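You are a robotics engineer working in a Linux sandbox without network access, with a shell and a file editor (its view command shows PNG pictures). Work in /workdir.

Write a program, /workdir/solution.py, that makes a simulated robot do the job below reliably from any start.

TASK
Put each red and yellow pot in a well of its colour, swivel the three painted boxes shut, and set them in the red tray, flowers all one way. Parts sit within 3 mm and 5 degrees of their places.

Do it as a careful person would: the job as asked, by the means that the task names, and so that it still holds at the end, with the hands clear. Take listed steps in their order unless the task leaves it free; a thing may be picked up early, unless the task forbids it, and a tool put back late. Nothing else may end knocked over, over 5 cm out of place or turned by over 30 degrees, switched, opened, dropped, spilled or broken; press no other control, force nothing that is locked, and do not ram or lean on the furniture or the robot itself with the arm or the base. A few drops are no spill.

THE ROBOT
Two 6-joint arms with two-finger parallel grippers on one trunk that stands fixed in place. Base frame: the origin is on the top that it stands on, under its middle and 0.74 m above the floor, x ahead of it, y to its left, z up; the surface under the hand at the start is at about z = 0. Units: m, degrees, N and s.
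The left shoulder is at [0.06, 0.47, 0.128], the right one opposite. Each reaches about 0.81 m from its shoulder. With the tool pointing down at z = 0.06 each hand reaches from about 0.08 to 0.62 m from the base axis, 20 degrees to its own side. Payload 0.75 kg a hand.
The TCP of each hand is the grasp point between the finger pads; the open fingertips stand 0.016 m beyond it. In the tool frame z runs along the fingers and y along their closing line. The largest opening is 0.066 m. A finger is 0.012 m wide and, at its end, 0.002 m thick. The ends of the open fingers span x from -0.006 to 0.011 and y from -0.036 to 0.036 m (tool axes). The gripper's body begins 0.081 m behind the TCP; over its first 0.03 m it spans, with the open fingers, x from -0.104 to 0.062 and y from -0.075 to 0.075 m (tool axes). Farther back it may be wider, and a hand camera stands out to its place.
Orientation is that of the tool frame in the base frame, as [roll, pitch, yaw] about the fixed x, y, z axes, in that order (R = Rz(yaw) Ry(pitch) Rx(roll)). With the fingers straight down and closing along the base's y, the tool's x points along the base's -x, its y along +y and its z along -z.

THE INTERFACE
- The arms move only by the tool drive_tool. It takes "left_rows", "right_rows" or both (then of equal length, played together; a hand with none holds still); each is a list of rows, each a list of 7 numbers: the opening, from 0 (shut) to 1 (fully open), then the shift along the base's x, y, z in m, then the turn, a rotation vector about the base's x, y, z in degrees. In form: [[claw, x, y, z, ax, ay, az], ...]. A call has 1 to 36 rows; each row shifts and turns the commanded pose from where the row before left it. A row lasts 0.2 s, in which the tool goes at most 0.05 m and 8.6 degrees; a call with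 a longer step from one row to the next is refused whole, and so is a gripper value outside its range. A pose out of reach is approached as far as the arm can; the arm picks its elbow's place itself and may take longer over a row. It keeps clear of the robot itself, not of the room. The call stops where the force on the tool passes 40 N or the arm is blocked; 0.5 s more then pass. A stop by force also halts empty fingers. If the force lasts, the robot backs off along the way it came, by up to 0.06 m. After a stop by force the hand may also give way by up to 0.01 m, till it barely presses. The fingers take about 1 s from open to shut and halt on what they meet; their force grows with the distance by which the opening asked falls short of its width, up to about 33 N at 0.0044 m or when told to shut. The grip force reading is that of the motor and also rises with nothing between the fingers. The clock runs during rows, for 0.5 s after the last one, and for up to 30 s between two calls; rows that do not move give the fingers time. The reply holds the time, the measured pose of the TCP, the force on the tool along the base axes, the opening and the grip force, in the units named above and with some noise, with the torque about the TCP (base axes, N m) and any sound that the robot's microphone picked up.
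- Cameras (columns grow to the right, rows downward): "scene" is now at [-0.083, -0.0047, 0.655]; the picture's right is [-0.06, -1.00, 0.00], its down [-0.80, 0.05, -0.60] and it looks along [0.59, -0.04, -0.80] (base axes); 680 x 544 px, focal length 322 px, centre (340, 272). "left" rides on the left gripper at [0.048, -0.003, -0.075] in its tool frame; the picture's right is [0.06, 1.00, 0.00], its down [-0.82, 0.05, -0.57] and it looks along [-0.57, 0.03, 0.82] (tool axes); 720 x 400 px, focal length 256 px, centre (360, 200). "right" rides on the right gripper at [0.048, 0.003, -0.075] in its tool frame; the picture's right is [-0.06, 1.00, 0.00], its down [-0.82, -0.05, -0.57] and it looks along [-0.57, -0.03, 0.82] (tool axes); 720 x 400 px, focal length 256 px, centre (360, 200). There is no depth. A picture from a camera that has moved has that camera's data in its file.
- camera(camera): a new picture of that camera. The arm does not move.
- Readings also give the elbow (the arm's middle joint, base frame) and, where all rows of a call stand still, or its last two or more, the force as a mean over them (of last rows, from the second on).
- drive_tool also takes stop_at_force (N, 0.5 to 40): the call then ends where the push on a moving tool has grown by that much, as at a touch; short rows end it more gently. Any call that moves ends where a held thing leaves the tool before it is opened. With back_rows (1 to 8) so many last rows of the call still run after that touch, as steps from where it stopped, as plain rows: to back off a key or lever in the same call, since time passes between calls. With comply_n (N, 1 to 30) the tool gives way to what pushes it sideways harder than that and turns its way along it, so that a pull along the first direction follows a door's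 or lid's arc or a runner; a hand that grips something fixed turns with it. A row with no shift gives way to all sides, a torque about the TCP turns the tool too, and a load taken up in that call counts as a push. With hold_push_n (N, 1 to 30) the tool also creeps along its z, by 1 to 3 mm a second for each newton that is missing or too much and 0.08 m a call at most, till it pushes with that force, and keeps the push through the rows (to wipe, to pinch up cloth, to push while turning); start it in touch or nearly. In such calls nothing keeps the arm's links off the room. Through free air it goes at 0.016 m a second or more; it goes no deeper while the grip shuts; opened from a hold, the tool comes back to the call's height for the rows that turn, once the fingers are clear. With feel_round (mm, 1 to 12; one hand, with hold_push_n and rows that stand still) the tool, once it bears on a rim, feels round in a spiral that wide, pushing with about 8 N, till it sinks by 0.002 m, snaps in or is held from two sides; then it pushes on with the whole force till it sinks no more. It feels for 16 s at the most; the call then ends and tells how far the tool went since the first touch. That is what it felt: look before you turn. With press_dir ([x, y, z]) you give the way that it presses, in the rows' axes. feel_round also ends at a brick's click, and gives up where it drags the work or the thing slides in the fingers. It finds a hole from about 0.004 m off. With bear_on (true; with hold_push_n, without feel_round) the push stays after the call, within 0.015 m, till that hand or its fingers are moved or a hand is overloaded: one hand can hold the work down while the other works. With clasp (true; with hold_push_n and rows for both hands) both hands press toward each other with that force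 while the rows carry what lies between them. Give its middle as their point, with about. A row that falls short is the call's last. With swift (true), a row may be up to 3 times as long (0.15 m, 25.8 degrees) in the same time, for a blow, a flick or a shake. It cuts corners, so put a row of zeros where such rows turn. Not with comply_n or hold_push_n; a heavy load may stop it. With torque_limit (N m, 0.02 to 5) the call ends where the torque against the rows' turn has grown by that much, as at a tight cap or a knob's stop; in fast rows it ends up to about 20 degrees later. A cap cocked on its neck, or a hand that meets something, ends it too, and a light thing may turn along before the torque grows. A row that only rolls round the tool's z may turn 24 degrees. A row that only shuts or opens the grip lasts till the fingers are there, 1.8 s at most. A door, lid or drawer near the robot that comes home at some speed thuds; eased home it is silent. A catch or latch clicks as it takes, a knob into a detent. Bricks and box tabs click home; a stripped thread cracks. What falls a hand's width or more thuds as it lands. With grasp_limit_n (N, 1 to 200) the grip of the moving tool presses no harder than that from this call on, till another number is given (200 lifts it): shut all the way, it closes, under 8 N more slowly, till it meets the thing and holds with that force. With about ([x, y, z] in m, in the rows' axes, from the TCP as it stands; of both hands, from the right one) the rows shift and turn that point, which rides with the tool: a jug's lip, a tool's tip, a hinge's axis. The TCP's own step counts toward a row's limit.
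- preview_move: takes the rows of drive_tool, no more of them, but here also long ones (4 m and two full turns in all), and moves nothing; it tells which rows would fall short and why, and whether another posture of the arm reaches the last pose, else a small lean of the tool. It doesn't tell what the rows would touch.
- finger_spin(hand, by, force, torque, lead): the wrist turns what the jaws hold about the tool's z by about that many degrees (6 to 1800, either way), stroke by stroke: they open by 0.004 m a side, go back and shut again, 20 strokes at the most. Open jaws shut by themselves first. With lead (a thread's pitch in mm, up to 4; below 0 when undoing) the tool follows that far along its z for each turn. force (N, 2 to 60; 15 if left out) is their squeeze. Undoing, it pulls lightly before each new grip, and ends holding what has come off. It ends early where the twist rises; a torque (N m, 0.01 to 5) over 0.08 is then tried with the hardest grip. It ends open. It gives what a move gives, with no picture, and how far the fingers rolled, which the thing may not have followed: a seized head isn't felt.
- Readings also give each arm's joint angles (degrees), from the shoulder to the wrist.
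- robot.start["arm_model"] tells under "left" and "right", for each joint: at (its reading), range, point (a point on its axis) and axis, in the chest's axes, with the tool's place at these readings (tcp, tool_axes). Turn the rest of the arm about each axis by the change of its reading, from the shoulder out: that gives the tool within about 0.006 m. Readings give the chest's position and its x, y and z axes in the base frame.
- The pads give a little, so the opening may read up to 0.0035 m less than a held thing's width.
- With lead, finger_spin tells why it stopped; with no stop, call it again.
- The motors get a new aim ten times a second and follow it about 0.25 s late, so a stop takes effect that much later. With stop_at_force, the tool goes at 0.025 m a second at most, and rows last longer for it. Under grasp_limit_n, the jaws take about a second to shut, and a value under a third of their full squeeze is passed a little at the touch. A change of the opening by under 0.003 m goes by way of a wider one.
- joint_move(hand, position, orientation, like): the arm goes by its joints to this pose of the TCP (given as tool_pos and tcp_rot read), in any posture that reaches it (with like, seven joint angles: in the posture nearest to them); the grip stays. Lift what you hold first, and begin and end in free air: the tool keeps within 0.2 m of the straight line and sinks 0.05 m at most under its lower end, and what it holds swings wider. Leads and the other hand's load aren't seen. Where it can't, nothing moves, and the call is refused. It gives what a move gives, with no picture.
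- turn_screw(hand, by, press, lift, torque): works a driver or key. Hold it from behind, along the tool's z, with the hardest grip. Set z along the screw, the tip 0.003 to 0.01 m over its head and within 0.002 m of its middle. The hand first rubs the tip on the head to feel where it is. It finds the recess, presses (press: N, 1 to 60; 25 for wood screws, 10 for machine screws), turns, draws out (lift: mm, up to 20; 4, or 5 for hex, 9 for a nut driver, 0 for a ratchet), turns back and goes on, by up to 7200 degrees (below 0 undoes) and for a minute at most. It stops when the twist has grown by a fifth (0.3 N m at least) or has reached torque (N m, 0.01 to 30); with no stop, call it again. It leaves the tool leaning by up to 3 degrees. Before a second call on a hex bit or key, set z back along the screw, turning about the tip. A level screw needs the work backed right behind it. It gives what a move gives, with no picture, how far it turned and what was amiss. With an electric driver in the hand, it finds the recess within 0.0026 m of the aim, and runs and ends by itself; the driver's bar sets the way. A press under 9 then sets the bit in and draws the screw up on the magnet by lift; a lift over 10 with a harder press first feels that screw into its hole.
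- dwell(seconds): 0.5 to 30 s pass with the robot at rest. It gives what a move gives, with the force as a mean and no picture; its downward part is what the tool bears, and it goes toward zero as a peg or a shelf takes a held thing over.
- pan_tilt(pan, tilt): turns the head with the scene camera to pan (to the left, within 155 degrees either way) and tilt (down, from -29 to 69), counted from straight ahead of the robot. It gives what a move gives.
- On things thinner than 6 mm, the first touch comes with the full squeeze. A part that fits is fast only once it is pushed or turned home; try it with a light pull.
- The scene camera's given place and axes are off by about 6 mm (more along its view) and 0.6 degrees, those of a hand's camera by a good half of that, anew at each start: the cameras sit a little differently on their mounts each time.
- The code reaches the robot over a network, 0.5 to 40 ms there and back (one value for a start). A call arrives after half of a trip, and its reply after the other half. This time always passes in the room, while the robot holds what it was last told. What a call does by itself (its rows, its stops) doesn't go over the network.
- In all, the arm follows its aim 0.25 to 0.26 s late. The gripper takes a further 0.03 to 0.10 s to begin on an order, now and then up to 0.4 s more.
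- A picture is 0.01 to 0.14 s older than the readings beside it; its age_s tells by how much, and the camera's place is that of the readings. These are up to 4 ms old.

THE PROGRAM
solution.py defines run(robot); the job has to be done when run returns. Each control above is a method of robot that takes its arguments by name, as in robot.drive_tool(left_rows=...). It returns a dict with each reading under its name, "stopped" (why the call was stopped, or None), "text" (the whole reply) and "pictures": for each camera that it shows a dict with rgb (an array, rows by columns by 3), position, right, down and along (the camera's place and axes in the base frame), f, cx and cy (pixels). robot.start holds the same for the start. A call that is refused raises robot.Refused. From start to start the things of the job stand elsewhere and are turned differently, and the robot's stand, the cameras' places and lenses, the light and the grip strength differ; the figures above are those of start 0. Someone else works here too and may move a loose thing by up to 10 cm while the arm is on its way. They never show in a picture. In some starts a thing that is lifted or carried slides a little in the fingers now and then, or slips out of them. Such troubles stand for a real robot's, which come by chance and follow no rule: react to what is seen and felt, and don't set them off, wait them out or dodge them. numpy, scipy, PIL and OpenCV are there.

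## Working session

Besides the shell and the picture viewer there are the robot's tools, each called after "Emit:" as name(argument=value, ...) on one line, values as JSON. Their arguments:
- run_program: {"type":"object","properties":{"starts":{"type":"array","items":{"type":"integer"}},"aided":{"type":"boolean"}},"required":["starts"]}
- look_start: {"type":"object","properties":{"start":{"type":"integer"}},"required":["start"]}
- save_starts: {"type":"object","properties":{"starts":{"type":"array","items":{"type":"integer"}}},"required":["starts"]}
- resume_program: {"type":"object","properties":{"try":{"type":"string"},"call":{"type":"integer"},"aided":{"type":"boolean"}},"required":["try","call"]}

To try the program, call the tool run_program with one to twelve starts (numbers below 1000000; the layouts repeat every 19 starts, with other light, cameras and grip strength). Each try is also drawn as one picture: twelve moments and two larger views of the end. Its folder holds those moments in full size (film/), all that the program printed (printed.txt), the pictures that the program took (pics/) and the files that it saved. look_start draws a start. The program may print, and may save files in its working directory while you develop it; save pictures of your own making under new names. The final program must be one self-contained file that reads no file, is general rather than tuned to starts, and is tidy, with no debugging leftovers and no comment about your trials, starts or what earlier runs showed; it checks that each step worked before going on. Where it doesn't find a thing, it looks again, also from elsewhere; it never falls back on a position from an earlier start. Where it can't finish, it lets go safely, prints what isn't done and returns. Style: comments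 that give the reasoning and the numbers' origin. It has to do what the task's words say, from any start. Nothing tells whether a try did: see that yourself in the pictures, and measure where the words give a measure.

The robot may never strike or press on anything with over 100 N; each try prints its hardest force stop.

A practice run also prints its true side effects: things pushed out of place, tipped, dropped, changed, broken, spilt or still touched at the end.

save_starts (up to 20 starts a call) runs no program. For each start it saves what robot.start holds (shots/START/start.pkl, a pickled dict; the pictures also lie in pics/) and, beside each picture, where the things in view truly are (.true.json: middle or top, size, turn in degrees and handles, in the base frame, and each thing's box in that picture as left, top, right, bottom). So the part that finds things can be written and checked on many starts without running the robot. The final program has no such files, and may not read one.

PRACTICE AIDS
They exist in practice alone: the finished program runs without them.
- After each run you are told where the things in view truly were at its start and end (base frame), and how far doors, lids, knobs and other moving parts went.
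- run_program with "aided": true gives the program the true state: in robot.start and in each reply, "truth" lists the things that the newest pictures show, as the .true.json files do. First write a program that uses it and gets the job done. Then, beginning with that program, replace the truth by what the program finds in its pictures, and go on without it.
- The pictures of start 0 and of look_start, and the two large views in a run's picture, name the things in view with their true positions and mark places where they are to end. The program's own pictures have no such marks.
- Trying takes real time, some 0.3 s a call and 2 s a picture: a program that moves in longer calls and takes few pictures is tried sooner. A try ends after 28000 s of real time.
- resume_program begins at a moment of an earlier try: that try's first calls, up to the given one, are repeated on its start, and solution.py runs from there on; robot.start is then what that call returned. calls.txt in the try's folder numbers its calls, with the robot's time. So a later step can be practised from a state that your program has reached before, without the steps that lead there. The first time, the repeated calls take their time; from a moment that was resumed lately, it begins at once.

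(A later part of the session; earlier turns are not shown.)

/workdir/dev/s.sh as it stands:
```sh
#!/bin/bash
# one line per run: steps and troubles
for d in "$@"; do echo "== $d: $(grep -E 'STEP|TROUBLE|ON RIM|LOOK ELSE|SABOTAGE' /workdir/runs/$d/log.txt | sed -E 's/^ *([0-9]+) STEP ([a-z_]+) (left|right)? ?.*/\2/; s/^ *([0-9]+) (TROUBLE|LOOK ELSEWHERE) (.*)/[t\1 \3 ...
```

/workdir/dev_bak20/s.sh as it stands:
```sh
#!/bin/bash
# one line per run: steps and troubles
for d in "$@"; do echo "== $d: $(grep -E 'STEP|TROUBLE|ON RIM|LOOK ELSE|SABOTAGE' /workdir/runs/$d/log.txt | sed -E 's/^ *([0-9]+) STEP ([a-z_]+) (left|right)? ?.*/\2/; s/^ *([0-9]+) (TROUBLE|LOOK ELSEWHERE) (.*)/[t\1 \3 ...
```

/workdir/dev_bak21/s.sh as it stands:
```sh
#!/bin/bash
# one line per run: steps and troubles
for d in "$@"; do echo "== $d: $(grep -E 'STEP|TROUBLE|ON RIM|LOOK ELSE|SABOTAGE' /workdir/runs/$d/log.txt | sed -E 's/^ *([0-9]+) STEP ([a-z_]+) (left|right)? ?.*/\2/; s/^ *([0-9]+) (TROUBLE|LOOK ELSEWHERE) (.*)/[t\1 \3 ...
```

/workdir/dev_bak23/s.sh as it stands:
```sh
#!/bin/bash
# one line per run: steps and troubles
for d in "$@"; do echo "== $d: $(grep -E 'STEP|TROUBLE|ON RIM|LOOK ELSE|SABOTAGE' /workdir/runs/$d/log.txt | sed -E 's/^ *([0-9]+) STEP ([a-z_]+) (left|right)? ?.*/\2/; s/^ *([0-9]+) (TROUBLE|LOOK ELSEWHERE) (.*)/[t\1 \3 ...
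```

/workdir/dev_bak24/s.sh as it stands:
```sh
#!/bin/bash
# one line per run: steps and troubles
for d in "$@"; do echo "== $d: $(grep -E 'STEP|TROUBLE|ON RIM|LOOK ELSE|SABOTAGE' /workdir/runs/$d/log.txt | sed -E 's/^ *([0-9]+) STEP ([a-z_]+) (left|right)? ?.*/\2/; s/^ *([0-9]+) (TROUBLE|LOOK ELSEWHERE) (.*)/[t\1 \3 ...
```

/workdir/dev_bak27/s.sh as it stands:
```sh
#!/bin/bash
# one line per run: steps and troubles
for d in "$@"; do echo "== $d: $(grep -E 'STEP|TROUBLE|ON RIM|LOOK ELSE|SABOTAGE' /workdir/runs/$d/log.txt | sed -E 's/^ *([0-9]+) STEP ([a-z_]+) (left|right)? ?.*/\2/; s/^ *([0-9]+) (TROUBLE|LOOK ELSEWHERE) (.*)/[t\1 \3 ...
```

Emit:
run_program(starts=[2012,2013,2014,2015,2016,2017,2018,2019,2020,2021,2022,2023])

```text
start 2012: the program ran to its end; ended at 566 s after 305 calls; force stops 0; side effects: none; picture: runs/028_start2012/film.png
truly, at the start (base frame, m): red gift tray middle [0.39, 0.185, 0.008], turned -75.0 degrees; painted pine box middle [0.227, 0.449, 0.013], turned 127.0 degrees; yellow pot middle [0.214, 0.09, 0.009], turned -62.0 degrees; red pot middle [0.416, -0.07, 0.009], turned 60.0 degrees; painted pine box middle [0.453, 0.414, 0.013], turned 64.0 degrees; yellow pot middle [0.401, 0.026, 0.009], turned 176.0 degrees; red pot middle [0.088, -0.036, 0.009], turned 107.0 degrees; painted pine box middle [0.259, -0.039, 0.013], turned 103.0 degrees; yellow pot middle [0.374, -0.258, 0.009], turned 50.0 degrees; red pot middle [0.296, -0.19, 0.009], turned 161.0 degrees; painted swivel lid middle [0.276, -0.125, 0.03], turned to 130.0 degrees (shut 0.0, open 135.0); painted swivel lid middle [0.278, 0.377, 0.03], turned to 130.0 degrees (shut 0.0, open 135.0); painted swivel lid middle [0.412, 0.336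, 0.03], turned to 130.0 degrees (shut 0.0, open 135.0); gift set leaflet middle [0.607, 0.032, 0.133], turned -94.0 degrees; brass top nut middle [0.298, -0.33, 0.023], turned -90.0 degrees; green bead middle [0.293, -0.405, 0.028], turned -90.0 degrees
truly, at the end (base frame, m): red gift tray middle [0.39, 0.185, 0.008], turned -76.0 degrees; painted pine box middle [0.374, 0.251, 0.017], turned 14.0 degrees; painted pine box middle [0.391, 0.184, 0.017], turned 14.0 degrees; painted pine box middle [0.405, 0.12, 0.017], turned 14.0 degrees; red bead middle [0.293, -0.485, 0.02], turned -90.0 degrees; green bead middle [0.293, -0.405, 0.028], turned -90.0 degrees; brass top nut middle [0.298, -0.33, 0.023], turned -90.0 degrees; short lamp arm middle [0.388, -0.415, 0.012], turned -88.0 degrees; marble lamp base middle [0.338, -0.65, 0.084], turned -90.0 degrees; long lamp arm middle [0.463, -0.425, 0.012], turned -88.0 degrees; painted swivel lid middle [0.374, 0.251, 0.034], turned to 0.0 degrees (shut 0.0, open 135.0); painted swivel lid middle [0.391, 0.184, 0.034], turned to 0.1 degrees (shut 0.0, open 135.0); lamp tree leaflet middle [0.635, -0.65, 0.133], turned -90.0 degrees; painted swivel lid middle [0.405, 0.12, 0.034], turned to 0.4 degrees (shut 0.0, open 135.0)
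truly, parts that move: painted swivel lid turns from 0 (shut) to 135 (open) degrees: 130 at the start, 130 to 130 on the way, 130 at the end; painted swivel lid turns from 0 (shut) to 135 (open) degrees: 130 at the start, 130 to 130 on the way, 130 at the end; painted swivel lid turns from 0 (shut) to 135 (open) degrees: 130 at the start, 130 to 130 on the way, 130 at the end; painted swivel lid turns from 0 (shut) to 135 (open) degrees: 130 at the start, 130 to 130 on the way, 130 at the end; painted swivel lid turns from 0 (shut) to 135 (open) degrees: 130 at the start, 130 to 130 on the way, 130 at the end; painted swivel lid turns from 0 (shut) to 135 (open) degrees: 130 at the start, 130 to 130 on the way, 130 at the end; painted swivel lid turns from 0 (shut) to 135 (open) degrees: 130 at the start, 130 to 130 on the way, 130 at the end; painted swivel lid turns from 0 (shut) to 135 (open) degrees: 130 at the start, 130 to 130 on the way, 130 at the end
Done.

start 2013: the program ran to its end; ended at 573 s after 317 calls; force stops 0; side effects: none; picture: runs/028_start2013/film.png
truly, at the start (base frame, m): red gift tray middle [0.19, 0.031, 0.008], turned 61.0 degrees; painted pine box middle [0.181, 0.226, 0.013], turned -47.0 degrees; yellow pot middle [0.153, -0.253, 0.009], turned -133.0 degrees; red pot middle [0.275, -0.254, 0.009], turned -119.0 degrees; painted pine box middle [0.33, 0.325, 0.013], turned 93.0 degrees; yellow pot middle [0.227, -0.154, 0.009], turned -12.0 degrees; red pot middle [0.405, 0.052, 0.009], turned 92.0 degrees; painted pine box middle [0.358, -0.159, 0.013], turned 105.0 degrees; yellow pot middle [0.094, -0.211, 0.009], turned 167.0 degrees; red pot middle [0.354, -0.379, 0.009], turned -141.0 degrees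; painted swivel lid middle [0.331, 0.236, 0.03], turned to 130.0 degrees (shut 0.0, open 135.0); painted swivel lid middle [0.378, -0.246, 0.03], turned to 130.0 degrees (shut 0.0, open 135.0); gift set leaflet middle [0.568, -0.08, 0.133], turned -87.0 degrees; painted swivel lid middle [0.122, 0.292, 0.03], turned to 130.0 degrees (shut 0.0, open 135.0); brass top nut middle [0.248, -0.43, 0.023], turned -90.0 degrees; green bead middle [0.243, -0.505, 0.028], turned -90.0 degrees
truly, at the end (base frame, m): red gift tray middle [0.19, 0.03, 0.008], turned 62.0 degrees; painted pine box middle [0.157, -0.031, 0.017], turned 152.0 degrees; painted pine box middle [0.222, 0.09, 0.017], turned 152.0 degrees; painted pine box middle [0.19, 0.029, 0.017], turned 152.0 degrees; green bead middle [0.243, -0.505, 0.028], turned -90.0 degrees; brass top nut middle [0.248, -0.43, 0.023], turned -90.0 degrees; short lamp arm middle [0.338, -0.515, 0.012], turned -88.0 degrees; red bead middle [0.243, -0.585, 0.02], turned -90.0 degrees; long lamp arm middle [0.413, -0.525, 0.012], turned -88.0 degrees; marble lamp base middle [0.288, -0.75, 0.084], turned -90.0 degrees; painted swivel lid middle [0.222, 0.089, 0.034], turned to 0.1 degrees (shut 0.0, open 135.0); lamp tree leaflet middle [0.585, -0.75, 0.133], turned -90.0 degrees
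truly, parts that move: painted swivel lid turns from 0 (shut) to 135 (open) degrees: 130 at the start, 130 to 130 on the way, 130 at the end; painted swivel lid turns from 0 (shut) to 135 (open) degrees: 130 at the start, 130 to 130 on the way, 130 at the end; painted swivel lid turns from 0 (shut) to 135 (open) degrees: 130 at the start, 130 to 130 on the way, 130 at the end; painted swivel lid turns from 0 (shut) to 135 (open) degrees: 130 at the start, 0.1 to 130.1 on the way, 0.1 at the end; painted swivel lid turns from 0 (shut) to 135 (open) degrees: 130 at the start, 130 to 130 on the way, 130 at the end; painted swivel lid turns from 0 (shut) to 135 (open) degrees: 130 at the start, 130 to 130 on the way, 130 at the end; painted swivel lid turns from 0 (shut) to 135 (open) degrees: 130 at the start, 130 to 130 on the way, 130 at the end; painted swivel lid turns from 0 (shut) to 135 (open) degrees: 130.1 at the start, 130.1 to 130.1 on the way, 130.1 at the end
Setback: the box slipped out of the left hand
Done.

start 2014: the program ran to its end; ended at 584 s after 292 calls; force stops 0; side effects: none; picture: runs/028_start2014/film.png
truly, at the start (base frame, m): red gift tray middle [0.321, -0.085, 0.008], turned -119.0 degrees; painted pine box middle [0.268, 0.161, 0.013], turned -129.0 degrees; yellow pot middle [0.116, 0.043, 0.009], turned 46.0 degrees; red pot middle [0.509, -0.279, 0.009], turned -60.0 degrees; painted pine box middle [0.476, 0.279, 0.013], turned -54.0 degrees; yellow pot middle [0.136, -0.166, 0.009], turned 91.0 degrees; red pot middle [0.478, -0.083, 0.009], turned 12.0 degrees; painted pine box middle [0.424, -0.309, 0.013], turned -97.0 degrees; yellow pot middle [0.199, -0.25, 0.009], turned 160.0 degrees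; red pot middle [0.342, -0.298, 0.009], turned -63.0 degrees; painted swivel lid middle [0.326, 0.228, 0.03], turned to 130.0 degrees (shut 0.0, open 135.0); painted swivel lid middle [0.436, -0.222, 0.03], turned to 130.0 degrees (shut 0.0, open 135.0); gift set leaflet middle [0.621, -0.007, 0.133], turned -89.0 degrees; painted swivel lid middle [0.426, 0.352, 0.03], turned to 130.0 degrees (shut 0.0, open 135.0); brass top nut middle [0.298, -0.43, 0.023], turned -90.0 degrees; green bead middle [0.293, -0.505, 0.028], turned -90.0 degrees
truly, at the end (base frame, m): red gift tray middle [0.321, -0.085, 0.008], turned -119.0 degrees; painted pine box middle [0.109, 0.223, 0.013], turned -137.0 degrees; yellow pot middle [0.362, 0.204, 0.011], turned 31.0 degrees; red pot middle [0.09, 0.208, 0.011], turned -111.0 degrees; painted pine box middle [0.381, 0.19, 0.013], turned -39.0 degrees; yellow pot middle [0.124, 0.237, 0.011], turned -121.0 degrees; red pot middle [0.396, 0.177, 0.014], turned 33.0 degrees; painted pine box middle [0.559, -0.343, 0.013], turned 174.0 degrees; yellow pot middle [0.581, -0.345, 0.011], turned -69.0 degrees; red pot middle [0.536, -0.341, 0.011], turned -105.0 degrees; green bead middle [0.293, -0.505, 0.028], turned -90.0 degrees; brass top nut middle [0.298, -0.43, 0.023], turned -90.0 degrees; red bead middle [0.293, -0.585, 0.02], turned -90.0 degrees; short lamp arm middle [0.388, -0.515, 0.012], turned -88.0 degrees; painted swivel lid middle [0.175, 0.281, 0.03], turned to 130.4 degrees (shut 0.0, open 135.0); long lamp arm middle [0.463, -0.525, 0.012], turned -88.0 degrees
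truly, parts that move: painted swivel lid turns from 0 (shut) to 135 (open) degrees: 130 at the start, 130 to 130 on the way, 130 at the end; painted swivel lid turns from 0 (shut) to 135 (open) degrees: 130 at the start, 130 to 130 on the way, 130 at the end; painted swivel lid turns from 0 (shut) to 135 (open) degrees: 130 at the start, 130 to 130 on the way, 130 at the end; painted swivel lid turns from 0 (shut) to 135 (open) degrees: 130 at the start, 130 to 130.4 on the way, 130.4 at the end; painted swivel lid turns from 0 (shut) to 135 (open) degrees: 130 at the start, 130 to 130 on the way, 130 at the end; painted swivel lid turns from 0 (shut) to 135 (open) degrees: 130.4 at the start, 130.4 to 130.4 on the way, 130.4 at the end; painted swivel lid turns from 0 (shut) to 135 (open) degrees: 130.4 at the start, 130.4 to 130.4 on the way, 130.4 at the end; painted swivel lid turns from 0 (shut) to 135 (open) degrees: 130.4 at the start, 130.4 to 130.4 on the way, 130.4 at the end
Setback: the red pot is not seen to stand in its well
Not done: 1 red pot(s) not in a well; 3 lid(s) not shut; 3 box(es) not in the tray

start 2015: the program ran to its end; ended at 543 s after 302 calls; force stops 0; side effects: none; picture: runs/028_start2015/film.png
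truly, at the start (base frame, m): red gift tray middle [0.35, 0.225, 0.008], turned -91.0 degrees; painted pine box middle [0.084, 0.176, 0.013], turned -71.0 degrees; yellow pot middle [0.11, -0.266, 0.009], turned 53.0 degrees; red pot middle [0.372, -0.001, 0.009], turned 60.0 degrees; painted pine box middle [0.208, 0.329, 0.013], turned -118.0 degrees; yellow pot middle [0.2, 0.123, 0.009], turned -24.0 degrees; red pot middle [0.148, -0.008, 0.009], turned -137.0 degrees; painted pine box middle [0.377, -0.23, 0.013], turned 155.0 degrees; yellow pot middle [0.177, -0.113, 0.009], turned 99.0 degrees; red pot middle [0.275, -0.158, 0.009], turned -102.0 degrees; painted swivel lid middle [0.457, -0.269, 0.03], turned to 130.0 degrees (shut 0.0, open 135.0); gift set leaflet middle [0.559, 0.141, 0.133], turned -91.0 degrees; brass top nut middle [0.248, -0.33, 0.023], turned -90.0 degrees; painted swivel lid middle [0.252, 0.406, 0.03], turned to 130.0 degrees (shut 0.0, open 135.0); painted swivel lid middle [0.058, 0.26, 0.03], turned to 130.0 degrees (shut 0.0, open 135.0); green bead middle [0.243, -0.405, 0.028], turned -90.0 degrees
truly, at the end (base frame, m): red gift tray middle [0.35, 0.225, 0.008], turned -91.0 degrees; painted pine box middle [0.351, 0.224, 0.017], turned -1.0 degrees; painted pine box middle [0.352, 0.293, 0.017], turned -1.0 degrees; painted pine box middle [0.348, 0.157, 0.017], turned -1.0 degrees; red bead middle [0.243, -0.485, 0.02], turned -90.0 degrees; green bead middle [0.243, -0.405, 0.028], turned -90.0 degrees; short lamp arm middle [0.338, -0.415, 0.012], turned -88.0 degrees; brass top nut middle [0.248, -0.33, 0.023], turned -90.0 degrees; painted swivel lid middle [0.352, 0.293, 0.034], turned to 0.9 degrees (shut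 0.0, open 135.0); long lamp arm middle [0.413, -0.425, 0.012], turned -88.0 degrees; marble lamp base middle [0.288, -0.65, 0.084], turned -90.0 degrees; painted swivel lid middle [0.351, 0.224, 0.034], turned to 0.0 degrees (shut 0.0, open 135.0); painted swivel lid middle [0.348, 0.158, 0.034], turned to 0.2 degrees (shut 0.0, open 135.0); lamp tree leaflet middle [0.585, -0.65, 0.133], turned -90.0 degrees
truly, parts that move: painted swivel lid turns from 0 (shut) to 135 (open) degrees: 130 at the start, 130 to 130 on the way, 130 at the end; painted swivel lid turns from 0 (shut) to 135 (open) degrees: 130 at the start, 130 to 130 on the way, 130 at the end; painted swivel lid turns from 0 (shut) to 135 (open) degrees: 130 at the start, 130 to 130 on the way, 130 at the end; painted swivel lid turns from 0 (shut) to 135 (open) degrees: 130 at the start, 129.9 to 130.2 on the way, 130.2 at the end; painted swivel lid turns from 0 (shut) to 135 (open) degrees: 130 at the start, 130 to 130 on the way, 130 at the end; painted swivel lid turns from 0 (shut) to 135 (open) degrees: 129.9 at the start, 129.9 to 129.9 on the way, 129.9 at the end; painted swivel lid turns from 0 (shut) to 135 (open) degrees: 130.2 at the start, 130.2 to 130.2 on the way, 130.2 at the end; painted swivel lid turns from 0 (shut) to 135 (open) degrees: -0 at the start, -0 to -0 on the way, -0 at the end
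Setback: the yellow pot is not where it was
Done.

start 2016: the program ran to its end; ended at 504 s after 277 calls; force stops 0; side effects: none; picture: runs/028_start2016/film.png
truly, at the start (base frame, m): red gift tray middle [0.307, 0.034, 0.008], turned -90.0 degrees; painted pine box middle [0.179, 0.211, 0.013], turned -92.0 degrees; yellow pot middle [0.227, -0.363, 0.009], turned -24.0 degrees; red pot middle [0.313, -0.132, 0.009], turned -106.0 degrees; painted pine box middle [0.489, 0.29, 0.013], turned -135.0 degrees; yellow pot middle [0.185, -0.02, 0.009], turned 177.0 degrees; red pot middle [0.413, -0.021, 0.009], turned 57.0 degrees; painted pine box middle [0.158, -0.284, 0.013], turned 6.0 degrees; yellow pot middle [0.089, -0.089, 0.009], turned 69.0 degrees; red pot middle [0.374, -0.315, 0.009], turned 28.0 degrees; painted swivel lid middle [0.185, 0.3, 0.03], turned to 130.0 degrees (shut 0.0, open 135.0); gift set leaflet middle [0.559, -0.012, 0.133], turned -89.0 degrees; painted swivel lid middle [0.069, -0.29, 0.03], turned to 130.0 degrees (shut 0.0, open 135.0); brass top nut middle [0.248, -0.43, 0.023], turned -90.0 degrees; painted swivel lid middle [0.553, 0.35, 0.03], turned to 130.0 degrees (shut 0.0, open 135.0); green bead middle [0.243, -0.505, 0.028], turned -90.0 degrees
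truly, at the end (base frame, m): red gift tray middle [0.307, 0.031, 0.008], turned -90.0 degrees; painted pine box middle [0.306, 0.032, 0.017], turned 0.0 degrees; painted pine box middle [0.305, 0.1, 0.017], turned 0.0 degrees; painted pine box middle [0.308, -0.036, 0.017], turned 0.0 degrees; green bead middle [0.243, -0.505, 0.028], turned -90.0 degrees; brass top nut middle [0.248, -0.43, 0.023], turned -90.0 degrees; short lamp arm middle [0.338, -0.515, 0.012], turned -88.0 degrees; red bead middle [0.243, -0.585, 0.02], turned -90.0 degrees; long lamp arm middle [0.413, -0.525, 0.012], turned -88.0 degrees; marble lamp base middle [0.288, -0.75, 0.084], turned -90.0 degrees; painted swivel lid middle [0.305, 0.1, 0.034], turned to 0.0 degrees (shut 0.0, open 135.0); lamp tree leaflet middle [0.585, -0.75, 0.133], turned -90.0 degrees
truly, parts that move: painted swivel lid turns from 0 (shut) to 135 (open) degrees: 130 at the start, 130 to 130 on the way, 130 at the end; painted swivel lid turns from 0 (shut) to 135 (open) degrees: 130 at the start, 129.8 to 130 on the way, 129.8 at the end; painted swivel lid turns from 0 (shut) to 135 (open) degrees: 130 at the start, 130 to 130.1 on the way, 130.1 at the end; painted swivel lid turns from 0 (shut) to 135 (open) degrees: 130 at the start, -0 to 130.1 on the way, 0 at the end; painted swivel lid turns from 0 (shut) to 135 (open) degrees: 130.1 at the start, 130.1 to 130.1 on the way, 130.1 at the end; painted swivel lid turns from 0 (shut) to 135 (open) degrees: 130.1 at the start, 130.1 to 130.1 on the way, 130.1 at the end; painted swivel lid turns from 0 (shut) to 135 (open) degrees: 130.1 at the start, 130.1 to 130.1 on the way, 130.1 at the end; painted swivel lid turns from 0 (shut) to 135 (open) degrees: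 -0 at the start, -0 to -0 on the way, -0 at the end
Setback: the yellow pot is not where it was
Done.

start 2017: the program ran to its end; ended at 489 s after 267 calls; force stops 0; side effects: none; picture: runs/028_start2017/film.png
truly, at the start (base frame, m): red gift tray middle [0.322, 0.072, 0.008], turned -79.0 degrees; painted pine box middle [0.142, 0.178, 0.013], turned 20.0 degrees; yellow pot middle [0.491, 0.111, 0.009], turned -1.0 degrees; red pot middle [0.381, -0.271, 0.009], turned -11.0 degrees; painted pine box middle [0.338, 0.307, 0.013], turned 89.0 degrees; yellow pot middle [0.469, 0.039, 0.009], turned -31.0 degrees; red pot middle [0.472, -0.056, 0.009], turned -58.0 degrees; painted pine box middle [0.124, -0.148, 0.013], turned 55.0 degrees; yellow pot middle [0.142, 0.05, 0.009], turned -96.0 degrees; red pot middle [0.217, -0.153, 0.009], turned -128.0 degrees; painted swivel lid middle [0.334, 0.218, 0.03], turned to 130.0 degrees (shut 0.0, open 135.0); gift set leaflet middle [0.633, 0.063, 0.133], turned -91.0 degrees; painted swivel lid middle [0.058, 0.15, 0.03], turned to 130.0 degrees (shut 0.0, open 135.0); painted swivel lid middle [0.072, -0.219, 0.03], turned to 130.0 degrees (shut 0.0, open 135.0); brass top nut middle [0.298, -0.38, 0.023], turned -90.0 degrees; green bead middle [0.293, -0.455, 0.028], turned -90.0 degrees
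truly, at the end (base frame, m): red gift tray middle [0.323, 0.064, 0.008], turned -79.0 degrees; painted pine box middle [0.323, 0.064, 0.017], turned 11.0 degrees; painted pine box middle [0.31, 0.13, 0.017], turned 11.0 degrees; painted pine box middle [0.337, -0.001, 0.017], turned 11.0 degrees; green bead middle [0.293, -0.455, 0.028], turned -90.0 degrees; red bead middle [0.293, -0.535, 0.02], turned -90.0 degrees; brass top nut middle [0.298, -0.38, 0.023], turned -90.0 degrees; short lamp arm middle [0.388, -0.465, 0.012], turned -88.0 degrees; long lamp arm middle [0.463, -0.475, 0.012], turned -88.0 degrees; marble lamp base middle [0.338, -0.7, 0.084], turned -90.0 degrees; painted swivel lid middle [0.31, 0.13, 0.034], turned to 0.1 degrees (shut 0.0, open 135.0)
truly, parts that move: painted swivel lid turns from 0 (shut) to 135 (open) degrees: 130 at the start, 130 to 130 on the way, 130 at the end; painted swivel lid turns from 0 (shut) to 135 (open) degrees: 130 at the start, 130 to 130 on the way, 130 at the end; painted swivel lid turns from 0 (shut) to 135 (open) degrees: 130 at the start, 130 to 130 on the way, 130 at the end; painted swivel lid turns from 0 (shut) to 135 (open) degrees: 130 at the start, 0.1 to 130 on the way, 0.1 at the end; painted swivel lid turns from 0 (shut) to 135 (open) degrees: 130 at the start, 129.9 to 130 on the way, 129.9 at the end; painted swivel lid turns from 0 (shut) to 135 (open) degrees: 129.7 at the start, 129.7 to 129.7 on the way, 129.7 at the end; painted swivel lid turns from 0 (shut) to 135 (open) degrees: 130 at the start, 130 to 130 on the way, 130 at the end; painted swivel lid turns from 0 (shut) to 135 (open) degrees: -0 at the start, -0 to -0 on the way, -0 at the end
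Done.

start 2018: the program ran to its end; ended at 568 s after 306 calls; force stops 0; side effects: none; picture: runs/028_start2018/film.png
truly, at the start (base frame, m): red gift tray middle [0.377, 0.123, 0.008], turned 180.0 degrees; painted pine box middle [0.215, -0.001, 0.013], turned 175.0 degrees; yellow pot middle [0.08, -0.091, 0.009], turned -46.0 degrees; red pot middle [0.216, 0.09, 0.009], turned 61.0 degrees; painted pine box middle [0.434, 0.344, 0.013], turned -34.0 degrees; yellow pot middle [0.311, 0.004, 0.009], turned 142.0 degrees; red pot middle [0.458, -0.277, 0.009], turned 110.0 degrees; painted pine box middle [0.423, -0.171, 0.013], turned -8.0 degrees; yellow pot middle [0.191, -0.272, 0.009], turned 161.0 degrees; red pot middle [0.446, 0.011, 0.009], turned -36.0 degrees; painted swivel lid middle [0.336, -0.156, 0.03], turned to 130.0 degrees (shut 0.0, open 135.0); painted swivel lid middle [0.303, -0.01, 0.03], turned to 130.0 degrees (shut 0.0, open 135.0); brass top nut middle [0.298, -0.38, 0.023], turned -90.0 degrees; painted swivel lid middle [0.362, 0.396, 0.03], turned to 130.0 degrees (shut 0.0, open 135.0); gift set leaflet middle [0.635, 0.07, 0.133], turned -90.0 degrees; green bead middle [0.293, -0.455, 0.028], turned -90.0 degrees
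truly, at the end (base frame, m): red gift tray middle [0.375, 0.123, 0.008], turned 180.0 degrees; painted pine box middle [0.376, 0.122, 0.017], turned 89.0 degrees; painted pine box middle [0.443, 0.123, 0.017], turned 90.0 degrees; painted pine box middle [0.307, 0.123, 0.017], turned 90.0 degrees; green bead middle [0.293, -0.455, 0.028], turned -90.0 degrees; red bead middle [0.293, -0.535, 0.02], turned -90.0 degrees; brass top nut middle [0.298, -0.38, 0.023], turned -90.0 degrees; short lamp arm middle [0.388, -0.465, 0.012], turned -88.0 degrees; long lamp arm middle [0.463, -0.475, 0.012], turned -88.0 degrees; marble lamp base middle [0.338, -0.7, 0.084], turned -90.0 degrees; painted swivel lid middle [0.307, 0.123, 0.034], turned to 0.0 degrees (shut 0.0, open 135.0); painted swivel lid middle [0.376, 0.122, 0.034], turned to 0.0 degrees (shut 0.0, open 135.0)
truly, parts that move: painted swivel lid turns from 0 (shut) to 135 (open) degrees: 130 at the start, -0 to 130 on the way, 0 at the end; painted swivel lid turns from 0 (shut) to 135 (open) degrees: 130 at the start, 130 to 130 on the way, 130 at the end; painted swivel lid turns from 0 (shut) to 135 (open) degrees: 130 at the start, 130 to 130 on the way, 130 at the end; painted swivel lid turns from 0 (shut) to 135 (open) degrees: 130 at the start, -0 to 130 on the way, 0 at the end; painted swivel lid turns from 0 (shut) to 135 (open) degrees: 130 at the start, 130 to 130 on the way, 130 at the end; painted swivel lid turns from 0 (shut) to 135 (open) degrees: 130 at the start, 130 to 130 on the way, 130 at the end; painted swivel lid turns from 0 (shut) to 135 (open) degrees: 130 at the start, 130 to 130 on the way, 130 at the end; painted swivel lid turns from 0 (shut) to 135 (open) degrees: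 130 at the start, 130 to 130 on the way, 130 at the end
Done.

start 2019: the program ran to its end; ended at 536 s after 312 calls; force stops 0; side effects: none; picture: runs/028_start2019/film.png
truly, at the start (base frame, m): red gift tray middle [0.25, 0.123, 0.008], turned -164.0 degrees; painted pine box middle [0.236, 0.307, 0.013], turned 10.0 degrees; yellow pot middle [0.275, -0.005, 0.009], turned 83.0 degrees; red pot middle [0.113, -0.184, 0.009], turned 52.0 degrees; painted pine box middle [0.43, 0.116, 0.013], turned 78.0 degrees; yellow pot middle [0.498, -0.356, 0.009], turned 94.0 degrees; red pot middle [0.242, -0.255, 0.009], turned 176.0 degrees; painted pine box middle [0.351, -0.137, 0.013], turned -127.0 degrees; yellow pot middle [0.264, -0.122, 0.009], turned -94.0 degrees; red pot middle [0.382, -0.259, 0.009], turned 65.0 degrees; painted swivel lid middle [0.406, -0.068, 0.03], turned to 130.0 degrees (shut 0.0, open 135.0); painted swivel lid middle [0.409, 0.03, 0.03], turned to 130.0 degrees (shut 0.0, open 135.0); gift set leaflet middle [0.606, 0.049, 0.133], turned -87.0 degrees; painted swivel lid middle [0.149, 0.294, 0.03], turned to 130.0 degrees (shut 0.0, open 135.0); brass top nut middle [0.298, -0.43, 0.023], turned -90.0 degrees; green bead middle [0.293, -0.505, 0.028], turned -90.0 degrees
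truly, at the end (base frame, m): red gift tray middle [0.25, 0.124, 0.008], turned -164.0 degrees; painted pine box middle [0.25, 0.124, 0.017], turned -74.0 degrees; painted pine box middle [0.315, 0.142, 0.017], turned -74.0 degrees; painted pine box middle [0.185, 0.106, 0.017], turned -74.0 degrees; green bead middle [0.293, -0.505, 0.028], turned -90.0 degrees; brass top nut middle [0.298, -0.43, 0.023], turned -90.0 degrees; red bead middle [0.293, -0.585, 0.02], turned -90.0 degrees; short lamp arm middle [0.388, -0.515, 0.012], turned -88.0 degrees; long lamp arm middle [0.463, -0.525, 0.012], turned -88.0 degrees; marble lamp base middle [0.338, -0.75, 0.084], turned -90.0 degrees; painted swivel lid middle [0.315, 0.142, 0.034], turned to 0.0 degrees (shut 0.0, open 135.0); painted swivel lid middle [0.25, 0.124, 0.034], turned to 0.0 degrees (shut 0.0, open 135.0); painted swivel lid middle [0.185, 0.106, 0.034], turned to 0.0 degrees (shut 0.0, open 135.0)
truly, parts that move: painted swivel lid turns from 0 (shut) to 135 (open) degrees: 130 at the start, 130 to 130 on the way, 130 at the end; painted swivel lid turns from 0 (shut) to 135 (open) degrees: 130 at the start, 130 to 130 on the way, 130 at the end; painted swivel lid turns from 0 (shut) to 135 (open) degrees: 130 at the start, 130 to 130.3 on the way, 130.3 at the end; painted swivel lid turns from 0 (shut) to 135 (open) degrees: 130 at the start, 130 to 130.3 on the way, 130.3 at the end; painted swivel lid turns from 0 (shut) to 135 (open) degrees: 130 at the start, 130 to 130 on the way, 130 at the end; painted swivel lid turns from 0 (shut) to 135 (open) degrees: 130.7 at the start, 130.7 to 130.7 on the way, 130.7 at the end; painted swivel lid turns from 0 (shut) to 135 (open) degrees: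 -0 at the start, -0 to -0 on the way, -0 at the end; painted swivel lid turns from 0 (shut) to 135 (open) degrees: 130.3 at the start, 130.3 to 130.3 on the way, 130.3 at the end
Setback: the red pot is not where it was
Done.

start 2020: the program ran to its end; ended at 543 s after 302 calls; force stops 0; side effects: none; picture: runs/028_start2020/film.png
truly, at the start (base frame, m): red gift tray middle [0.327, 0.006, 0.008], turned -89.0 degrees; painted pine box middle [0.131, 0.297, 0.013], turned 92.0 degrees; yellow pot middle [0.431, -0.055, 0.009], turned -70.0 degrees; red pot middle [0.141, -0.129, 0.009], turned 153.0 degrees; painted pine box middle [0.296, 0.204, 0.013], turned -122.0 degrees; yellow pot middle [0.536, -0.241, 0.009], turned -6.0 degrees; red pot middle [0.089, -0.199, 0.009], turned -83.0 degrees; painted pine box middle [0.147, -0.02, 0.013], turned -123.0 degrees; yellow pot middle [0.394, -0.155, 0.009], turned -148.0 degrees; red pot middle [0.283, -0.158, 0.009], turned 9.0 degrees; painted swivel lid middle [0.198, 0.052, 0.03], turned to 130.0 degrees (shut 0.0, open 135.0); painted swivel lid middle [0.344, 0.278, 0.03], turned to 130.0 degrees (shut 0.0, open 135.0); painted swivel lid middle [0.131, 0.208, 0.03], turned to 130.0 degrees (shut 0.0, open 135.0); gift set leaflet middle [0.585, 0.02, 0.133], turned -90.0 degrees; brass top nut middle [0.248, -0.43, 0.023], turned -90.0 degrees; green bead middle [0.243, -0.505, 0.028], turned -90.0 degrees
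truly, at the end (base frame, m): red gift tray middle [0.327, 0.006, 0.008], turned -89.0 degrees; painted pine box middle [0.327, 0.005, 0.017], turned -179.0 degrees; painted pine box middle [0.325, 0.073, 0.017], turned -178.0 degrees; painted pine box middle [0.329, -0.062, 0.017], turned -179.0 degrees; green bead middle [0.243, -0.505, 0.028], turned -90.0 degrees; brass top nut middle [0.248, -0.43, 0.023], turned -90.0 degrees; red bead middle [0.243, -0.585, 0.02], turned -90.0 degrees; short lamp arm middle [0.338, -0.515, 0.012], turned -88.0 degrees; long lamp arm middle [0.413, -0.525, 0.012], turned -88.0 degrees; marble lamp base middle [0.288, -0.75, 0.084], turned -90.0 degrees
truly, parts that move: painted swivel lid turns from 0 (shut) to 135 (open) degrees: 130 at the start, 130 to 130 on the way, 130 at the end; painted swivel lid turns from 0 (shut) to 135 (open) degrees: 130 at the start, 130 to 130 on the way, 130 at the end; painted swivel lid turns from 0 (shut) to 135 (open) degrees: 130 at the start, 130 to 130 on the way, 130 at the end; painted swivel lid turns from 0 (shut) to 135 (open) degrees: 130 at the start, -0 to 130 on the way, -0 at the end; painted swivel lid turns from 0 (shut) to 135 (open) degrees: 130 at the start, 130 to 130 on the way, 130 at the end; painted swivel lid turns from 0 (shut) to 135 (open) degrees: 4.7 at the start, -0 to 4.7 on the way, -0 at the end; painted swivel lid turns from 0 (shut) to 135 (open) degrees: -0 at the start, -0 to -0 on the way, -0 at the end; painted swivel lid turns from 0 (shut) to 135 (open) degrees: 130 at the start, 130 to 130 on the way, 130 at the end
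Done.

start 2021: the program ran to its end; ended at 503 s after 270 calls; force stops 0; side effects: none; picture: runs/028_start2021/film.png
truly, at the start (base frame, m): red gift tray middle [0.289, 0.088, 0.008], turned -102.0 degrees; painted pine box middle [0.207, 0.325, 0.013], turned -119.0 degrees; yellow pot middle [0.479, 0.002, 0.009], turned 127.0 degrees; red pot middle [0.3, -0.144, 0.009], turned -145.0 degrees; painted pine box middle [0.44, 0.306, 0.013], turned 108.0 degrees; yellow pot middle [0.542, -0.232, 0.009], turned 77.0 degrees; red pot middle [0.147, -0.295, 0.009], turned -145.0 degrees; painted pine box middle [0.408, -0.19, 0.013], turned -57.0 degrees; yellow pot middle [0.074, -0.075, 0.009], turned -54.0 degrees; red pot middle [0.124, -0.197, 0.009], turned 171.0 degrees; painted swivel lid middle [0.362, -0.114, 0.03], turned to 130.0 degrees (shut 0.0, open 135.0); painted swivel lid middle [0.465, 0.222, 0.03], turned to 130.0 degrees (shut 0.0, open 135.0); painted swivel lid middle [0.253, 0.4, 0.03], turned to 130.0 degrees (shut 0.0, open 135.0); gift set leaflet middle [0.635, 0.07, 0.133], turned -90.0 degrees; brass top nut middle [0.298, -0.38, 0.023], turned -90.0 degrees; green bead middle [0.293, -0.455, 0.028], turned -90.0 degrees
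truly, at the end (base frame, m): red gift tray middle [0.288, 0.087, 0.008], turned -102.0 degrees; painted pine box middle [0.303, 0.152, 0.017], turned 169.0 degrees; painted pine box middle [0.289, 0.086, 0.017], turned 168.0 degrees; painted pine box middle [0.274, 0.022, 0.017], turned 168.0 degrees; green bead middle [0.293, -0.455, 0.028], turned -90.0 degrees; red bead middle [0.293, -0.535, 0.02], turned -90.0 degrees; brass top nut middle [0.298, -0.38, 0.023], turned -90.0 degrees; short lamp arm middle [0.388, -0.465, 0.012], turned -88.0 degrees; long lamp arm middle [0.463, -0.475, 0.012], turned -88.0 degrees; marble lamp base middle [0.338, -0.7, 0.084], turned -90.0 degrees; painted swivel lid middle [0.303, 0.152, 0.034], turned to 0.0 degrees (shut 0.0, open 135.0)
truly, parts that move: painted swivel lid turns from 0 (shut) to 135 (open) degrees: 130 at the start, 130 to 130 on the way, 130 at the end; painted swivel lid turns from 0 (shut) to 135 (open) degrees: 130 at the start, 130 to 130 on the way, 130 at the end; painted swivel lid turns from 0 (shut) to 135 (open) degrees: 130 at the start, 130 to 130 on the way, 130 at the end; painted swivel lid turns from 0 (shut) to 135 (open) degrees: 130 at the start, 0 to 130.1 on the way, 0 at the end; painted swivel lid turns from 0 (shut) to 135 (open) degrees: 130.1 at the start, 130.1 to 130.1 on the way, 130.1 at the end; painted swivel lid turns from 0 (shut) to 135 (open) degrees: 130 at the start, 130 to 130 on the way, 130 at the end; painted swivel lid turns from 0 (shut) to 135 (open) degrees: 0.2 at the start, 0.2 to 0.2 on the way, 0.2 at the end; painted swivel lid turns from 0 (shut) to 135 (open) degrees: -0 at the start, -0 to -0 on the way, -0 at the end
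Done.

start 2022: the program ran to its end; ended at 543 s after 307 calls; force stops 0; side effects: none; picture: runs/028_start2022/film.png
truly, at the start (base frame, m): red gift tray middle [0.384, 0.144, 0.008], turned -72.0 degrees; painted pine box middle [0.207, 0.298, 0.013], turned -175.0 degrees; yellow pot middle [0.09, -0.082, 0.009], turned -177.0 degrees; red pot middle [0.252, 0.121, 0.009], turned -95.0 degrees; painted pine box middle [0.344, 0.434, 0.013], turned -29.0 degrees; yellow pot middle [0.15, 0.09, 0.009], turned 16.0 degrees; red pot middle [0.189, -0.079, 0.009], turned 153.0 degrees; painted pine box middle [0.288, -0.094, 0.013], turned -24.0 degrees; yellow pot middle [0.364, -0.236, 0.009], turned -65.0 degrees; red pot middle [0.226, -0.277, 0.009], turned -176.0 degrees; painted swivel lid middle [0.209, -0.055, 0.03], turned to 130.0 degrees (shut 0.0, open 135.0); painted swivel lid middle [0.295, 0.304, 0.03], turned to 130.0 degrees (shut 0.0, open 135.0); painted swivel lid middle [0.268, 0.479, 0.03], turned to 130.0 degrees (shut 0.0, open 135.0); gift set leaflet middle [0.635, 0.12, 0.133], turned -90.0 degrees; brass top nut middle [0.298, -0.33, 0.023], turned -90.0 degrees; green bead middle [0.293, -0.405, 0.028], turned -90.0 degrees
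truly, at the end (base frame, m): red gift tray middle [0.383, 0.145, 0.008], turned -72.0 degrees; painted pine box middle [0.364, 0.209, 0.017], turned 18.0 degrees; painted pine box middle [0.384, 0.144, 0.017], turned 18.0 degrees; painted pine box middle [0.404, 0.08, 0.017], turned 18.0 degrees; green bead middle [0.293, -0.405, 0.028], turned -90.0 degrees; red bead middle [0.293, -0.485, 0.02], turned -90.0 degrees; brass top nut middle [0.298, -0.33, 0.023], turned -90.0 degrees; short lamp arm middle [0.388, -0.415, 0.012], turned -88.0 degrees; marble lamp base middle [0.338, -0.65, 0.084], turned -90.0 degrees; long lamp arm middle [0.463, -0.425, 0.012], turned -88.0 degrees; painted swivel lid middle [0.364, 0.209, 0.034], turned to 0.0 degrees (shut 0.0, open 135.0); painted swivel lid middle [0.384, 0.144, 0.034], turned to 0.0 degrees (shut 0.0, open 135.0); lamp tree leaflet middle [0.635, -0.65, 0.133], turned -90.0 degrees
truly, parts that move: painted swivel lid turns from 0 (shut) to 135 (open) degrees: 130 at the start, 130 to 130 on the way, 130 at the end; painted swivel lid turns from 0 (shut) to 135 (open) degrees: 130 at the start, 130 to 130 on the way, 130 at the end; painted swivel lid turns from 0 (shut) to 135 (open) degrees: 130 at the start, 130 to 130 on the way, 130 at the end; painted swivel lid turns from 0 (shut) to 135 (open) degrees: 130 at the start, 130 to 130 on the way, 130 at the end; painted swivel lid turns from 0 (shut) to 135 (open) degrees: 130 at the start, 130 to 130 on the way, 130 at the end; painted swivel lid turns from 0 (shut) to 135 (open) degrees: 130 at the start, 130 to 130 on the way, 130 at the end; painted swivel lid turns from 0 (shut) to 135 (open) degrees: 130 at the start, 130 to 130 on the way, 130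 at the end; painted swivel lid turns from 0 (shut) to 135 (open) degrees: 130 at the start, 130 to 130 on the way, 130 at the end
Done.

start 2023: the program ran to its end; ended at 605 s after 319 calls; force stops 0; side effects: none; picture: runs/028_start2023/film.png
truly, at the start (base frame, m): red gift tray middle [0.342, 0.094, 0.008], turned -74.0 degrees; painted pine box middle [0.323, 0.367, 0.013], turned 14.0 degrees; yellow pot middle [0.205, 0.097, 0.009], turned 23.0 degrees; red pot middle [0.275, -0.158, 0.009], turned -78.0 degrees; painted pine box middle [0.136, 0.226, 0.013], turned 148.0 degrees; yellow pot middle [0.233, -0.078, 0.009], turned -17.0 degrees; red pot middle [0.363, -0.125, 0.009], turned 148.0 degrees; painted pine box middle [0.489, -0.042, 0.013], turned 75.0 degrees; yellow pot middle [0.443, -0.142, 0.009], turned 129.0 degrees; red pot middle [0.061, -0.133, 0.009], turned -160.0 degrees; painted swivel lid middle [0.209, 0.177, 0.03], turned to 130.0 degrees (shut 0.0, open 135.0); painted swivel lid middle [0.463, -0.126, 0.03], turned to 130.0 degrees (shut 0.0, open 135.0); painted swivel lid middle [0.237, 0.348, 0.03], turned to 130.0 degrees (shut 0.0, open 135.0); gift set leaflet middle [0.635, 0.17, 0.133], turned -90.0 degrees; brass top nut middle [0.298, -0.28, 0.023], turned -90.0 degrees; green bead middle [0.293, -0.355, 0.028], turned -90.0 degrees
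truly, at the end (base frame, m): red gift tray middle [0.341, 0.1, 0.008], turned -75.0 degrees; painted pine box middle [0.341, 0.1, 0.017], turned 15.0 degrees; painted pine box middle [0.324, 0.165, 0.017], turned 15.0 degrees; painted pine box middle [0.36, 0.034, 0.017], turned 15.0 degrees; red bead middle [0.293, -0.435, 0.02], turned -90.0 degrees; green bead middle [0.293, -0.355, 0.028], turned -90.0 degrees; marble lamp base middle [0.338, -0.6, 0.084], turned -90.0 degrees; short lamp arm middle [0.388, -0.365, 0.012], turned -88.0 degrees; brass top nut middle [0.298, -0.28, 0.023], turned -90.0 degrees; long lamp arm middle [0.463, -0.375, 0.012], turned -88.0 degrees; painted swivel lid middle [0.324, 0.165, 0.034], turned to 0.0 degrees (shut 0.0, open 135.0); lamp tree leaflet middle [0.635, -0.6, 0.133], turned -90.0 degrees; painted swivel lid middle [0.341, 0.1, 0.034], turned to 0.0 degrees (shut 0.0, open 135.0)
truly, parts that move: painted swivel lid turns from 0 (shut) to 135 (open) degrees: 130 at the start, 130 to 130 on the way, 130 at the end; painted swivel lid turns from 0 (shut) to 135 (open) degrees: 130 at the start, 130 to 130 on the way, 130 at the end; painted swivel lid turns from 0 (shut) to 135 (open) degrees: 130 at the start, 130 to 130 on the way, 130 at the end; painted swivel lid turns from 0 (shut) to 135 (open) degrees: 130 at the start, -0 to 130 on the way, -0 at the end; painted swivel lid turns from 0 (shut) to 135 (open) degrees: 130 at the start, 130 to 130 on the way, 130 at the end; painted swivel lid turns from 0 (shut) to 135 (open) degrees: 130 at the start, 130 to 130 on the way, 130 at the end; painted swivel lid turns from 0 (shut) to 135 (open) degrees: 130 at the start, 130 to 130 on the way, 130 at the end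; painted swivel lid turns from 0 (shut) to 135 (open) degrees: 130 at the start, 130 to 130 on the way, 130 at the end
Done.
```

```bash
cd /workdir/runs; ../dev/s.sh 028*; cd ../dev; grep -nE "STEP|TROUBLE|LOOK" ../runs/028_start2014/log.txt | cut -c1-170
```

```text
== 028_start2012: calibrate calibrate fill fill fill fill fill fill shut carry_aside shut carry_aside shut seat look_over seat look_over seat RIM535 look_over 
== 028_start2013: calibrate calibrate fill fill fill fill fill carry_aside fill shut shut carry_aside shut seat [t374 the box slipped out of the left hand ] seat look_over seat look_over seat RIM531 look_over 
== 028_start2014: calibrate calibrate fill fill fill fill fill fill [t240 the red pot is not seen to stand in its well ] look_into hunt hunt hunt hunt hunt hunt hunt hunt carry_aside carry_aside carry_aside [t408 [(np.int64(1), 'red pot(s) not in a well'), (3, 'lid(s) not shut look_into look_into look_into hunt hunt hunt hunt hunt hunt hunt hunt [t535 [(np.int64(1), 'red pot(s) not in a well'), (3, 'lid(s) not shut look_into look_into look_into hunt 
== 028_start2015: calibrate calibrate fill fill fill fill [t142 the yellow pot is not where it was ] fill fill fill shut carry_aside shut carry_aside shut seat look_over seat look_over carry_aside seat look_over 
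== 028_start2016: calibrate calibrate fill fill [t71 the yellow pot is not where it was ] fill fill fill fill fill shut shut carry_aside shut seat look_over seat look_over seat RIM470 look_over 
== 028_start2017: calibrate calibrate fill fill fill fill fill fill shut shut carry_aside shut seat look_over seat look_over seat look_over 
== 028_start2018: calibrate calibrate hunt hunt carry_aside fill fill fill fill fill fill shut shut shut seat RIM400 look_over seat look_over carry_aside seat look_over 
== 028_start2019: calibrate calibrate fill fill fill fill fill [t169 the red pot is not where it was ] fill carry_aside fill shut carry_aside shut carry_aside shut seat look_over seat look_over seat look_over 
== 028_start2020: calibrate calibrate fill fill fill fill fill carry_aside fill shut shut carry_aside shut seat RIM414 look_over seat look_over seat look_over 
== 028_start2021: calibrate calibrate fill fill fill fill fill fill shut shut shut seat look_over seat look_over seat RIM470 look_over 
== 028_start2022: calibrate calibrate hunt carry_aside fill fill fill fill fill fill shut shut carry_aside shut seat look_over seat look_over carry_aside seat look_over 
== 028_start2023: calibrate calibrate hunt hunt hunt hunt carry_aside fill fill fill fill fill fill shut shut carry_aside shut seat RIM462 look_over seat look_over seat RIM574 look_over 
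6:    9 STEP calibrate left
19:   24 STEP calibrate right
32:   37 STEP fill right red pot (334,-293)->(414,-326) merit 2.45 grip x0 z8 yaw 30 lean 0 open 48
62:   64 STEP fill right yellow pot (192,-246)->(415,-280) merit 2.37 grip x0 z8 yaw 60 lean 0 open 48
92:   94 STEP fill right red pot (497,-273)->(245,145) merit 2.02 grip x0 z8 yaw 90 lean 34 open 48
122:  135 STEP fill left yellow pot (109,46)->(452,300) merit 1.88 grip x0 z8 yaw 345 lean 0 open 48
154:  168 STEP fill left yellow pot (129,-162)->(274,181) merit 1.47 grip x0 z8 yaw 270 lean 34 open 48
186:  210 STEP fill left red pot (468,-79)->(479,262) merit 1.29 grip x0 z8 yaw 300 lean 34 open 48
214:  240 TROUBLE the red pot is not seen to stand in its well 
218:  243 STEP look_into [465.2 281.5] left 
229:  251 STEP hunt [0.3 0.2 0. ] left 
237:  259 STEP hunt [0.3 0.2 0. ] left 
245:  268 STEP hunt [0.4 0.3 0. ] left 
253:  277 STEP hunt [ 0.4 -0.2  0. ] right 
261:  287 STEP hunt [0.4 0.4 0. ] left 
269:  302 STEP hunt [ 0.5 -0.2  0. ] right 
277:  312 STEP hunt [0.4 0.4 0. ] left 
285:  319 STEP hunt [ 0.4 -0.2  0. ] right 
293:  329 STEP carry_aside left box (256,164)->(100,224) merit 1.73 grip x-14 z18 yaw 0 lean 0 open 63
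314:  359 STEP carry_aside right box (413,-303)->(548,-336) merit 1.71 grip x14 z18 yaw 180 lean 0 open 63
335:  384 STEP carry_aside left box (465,282)->(372,192) merit 1.53 grip x-28 z18 yaw 0 lean 0 open 63
356:  408 LOOK ELSEWHERE [(np.int64(1), 'red pot(s) not in a well'), (3, 'lid(s) not shut'), (3, 'box(es) not in the tray')]
358:  408 STEP look_into [100.6 223.9] left 
370:  420 STEP look_into [370.9 190.8] left 
382:  434 STEP look_into [ 545.9 -338.4] right 
394:  444 STEP hunt [0.1 0.3 0. ] left 
402:  459 STEP hunt [0.3 0.2 0. ] left 
410:  469 STEP hunt [0.3 0.3 0. ] left 
418:  485 STEP hunt [ 0.6 -0.4  0. ] right 
426:  493 STEP hunt [ 0.6 -0.3  0. ] right 
434:  502 STEP hunt [ 0.7 -0.4  0. ] right 
442:  511 STEP hunt [0.2 0.3 0. ] right 
450:  526 STEP hunt [ 0.7 -0.3  0. ] right 
458:  535 LOOK ELSEWHERE [(np.int64(1), 'red pot(s) not in a well'), (3, 'lid(s) not shut'), (3, 'box(es) not in the tray')]
460:  535 STEP look_into [102.1 228. ] left 
472:  546 STEP look_into [373.5 194.5] left 
484:  560 STEP look_into [ 547.5 -335.6] right 
496:  569 STEP hunt [0.1 0.3 0. ] left 
```

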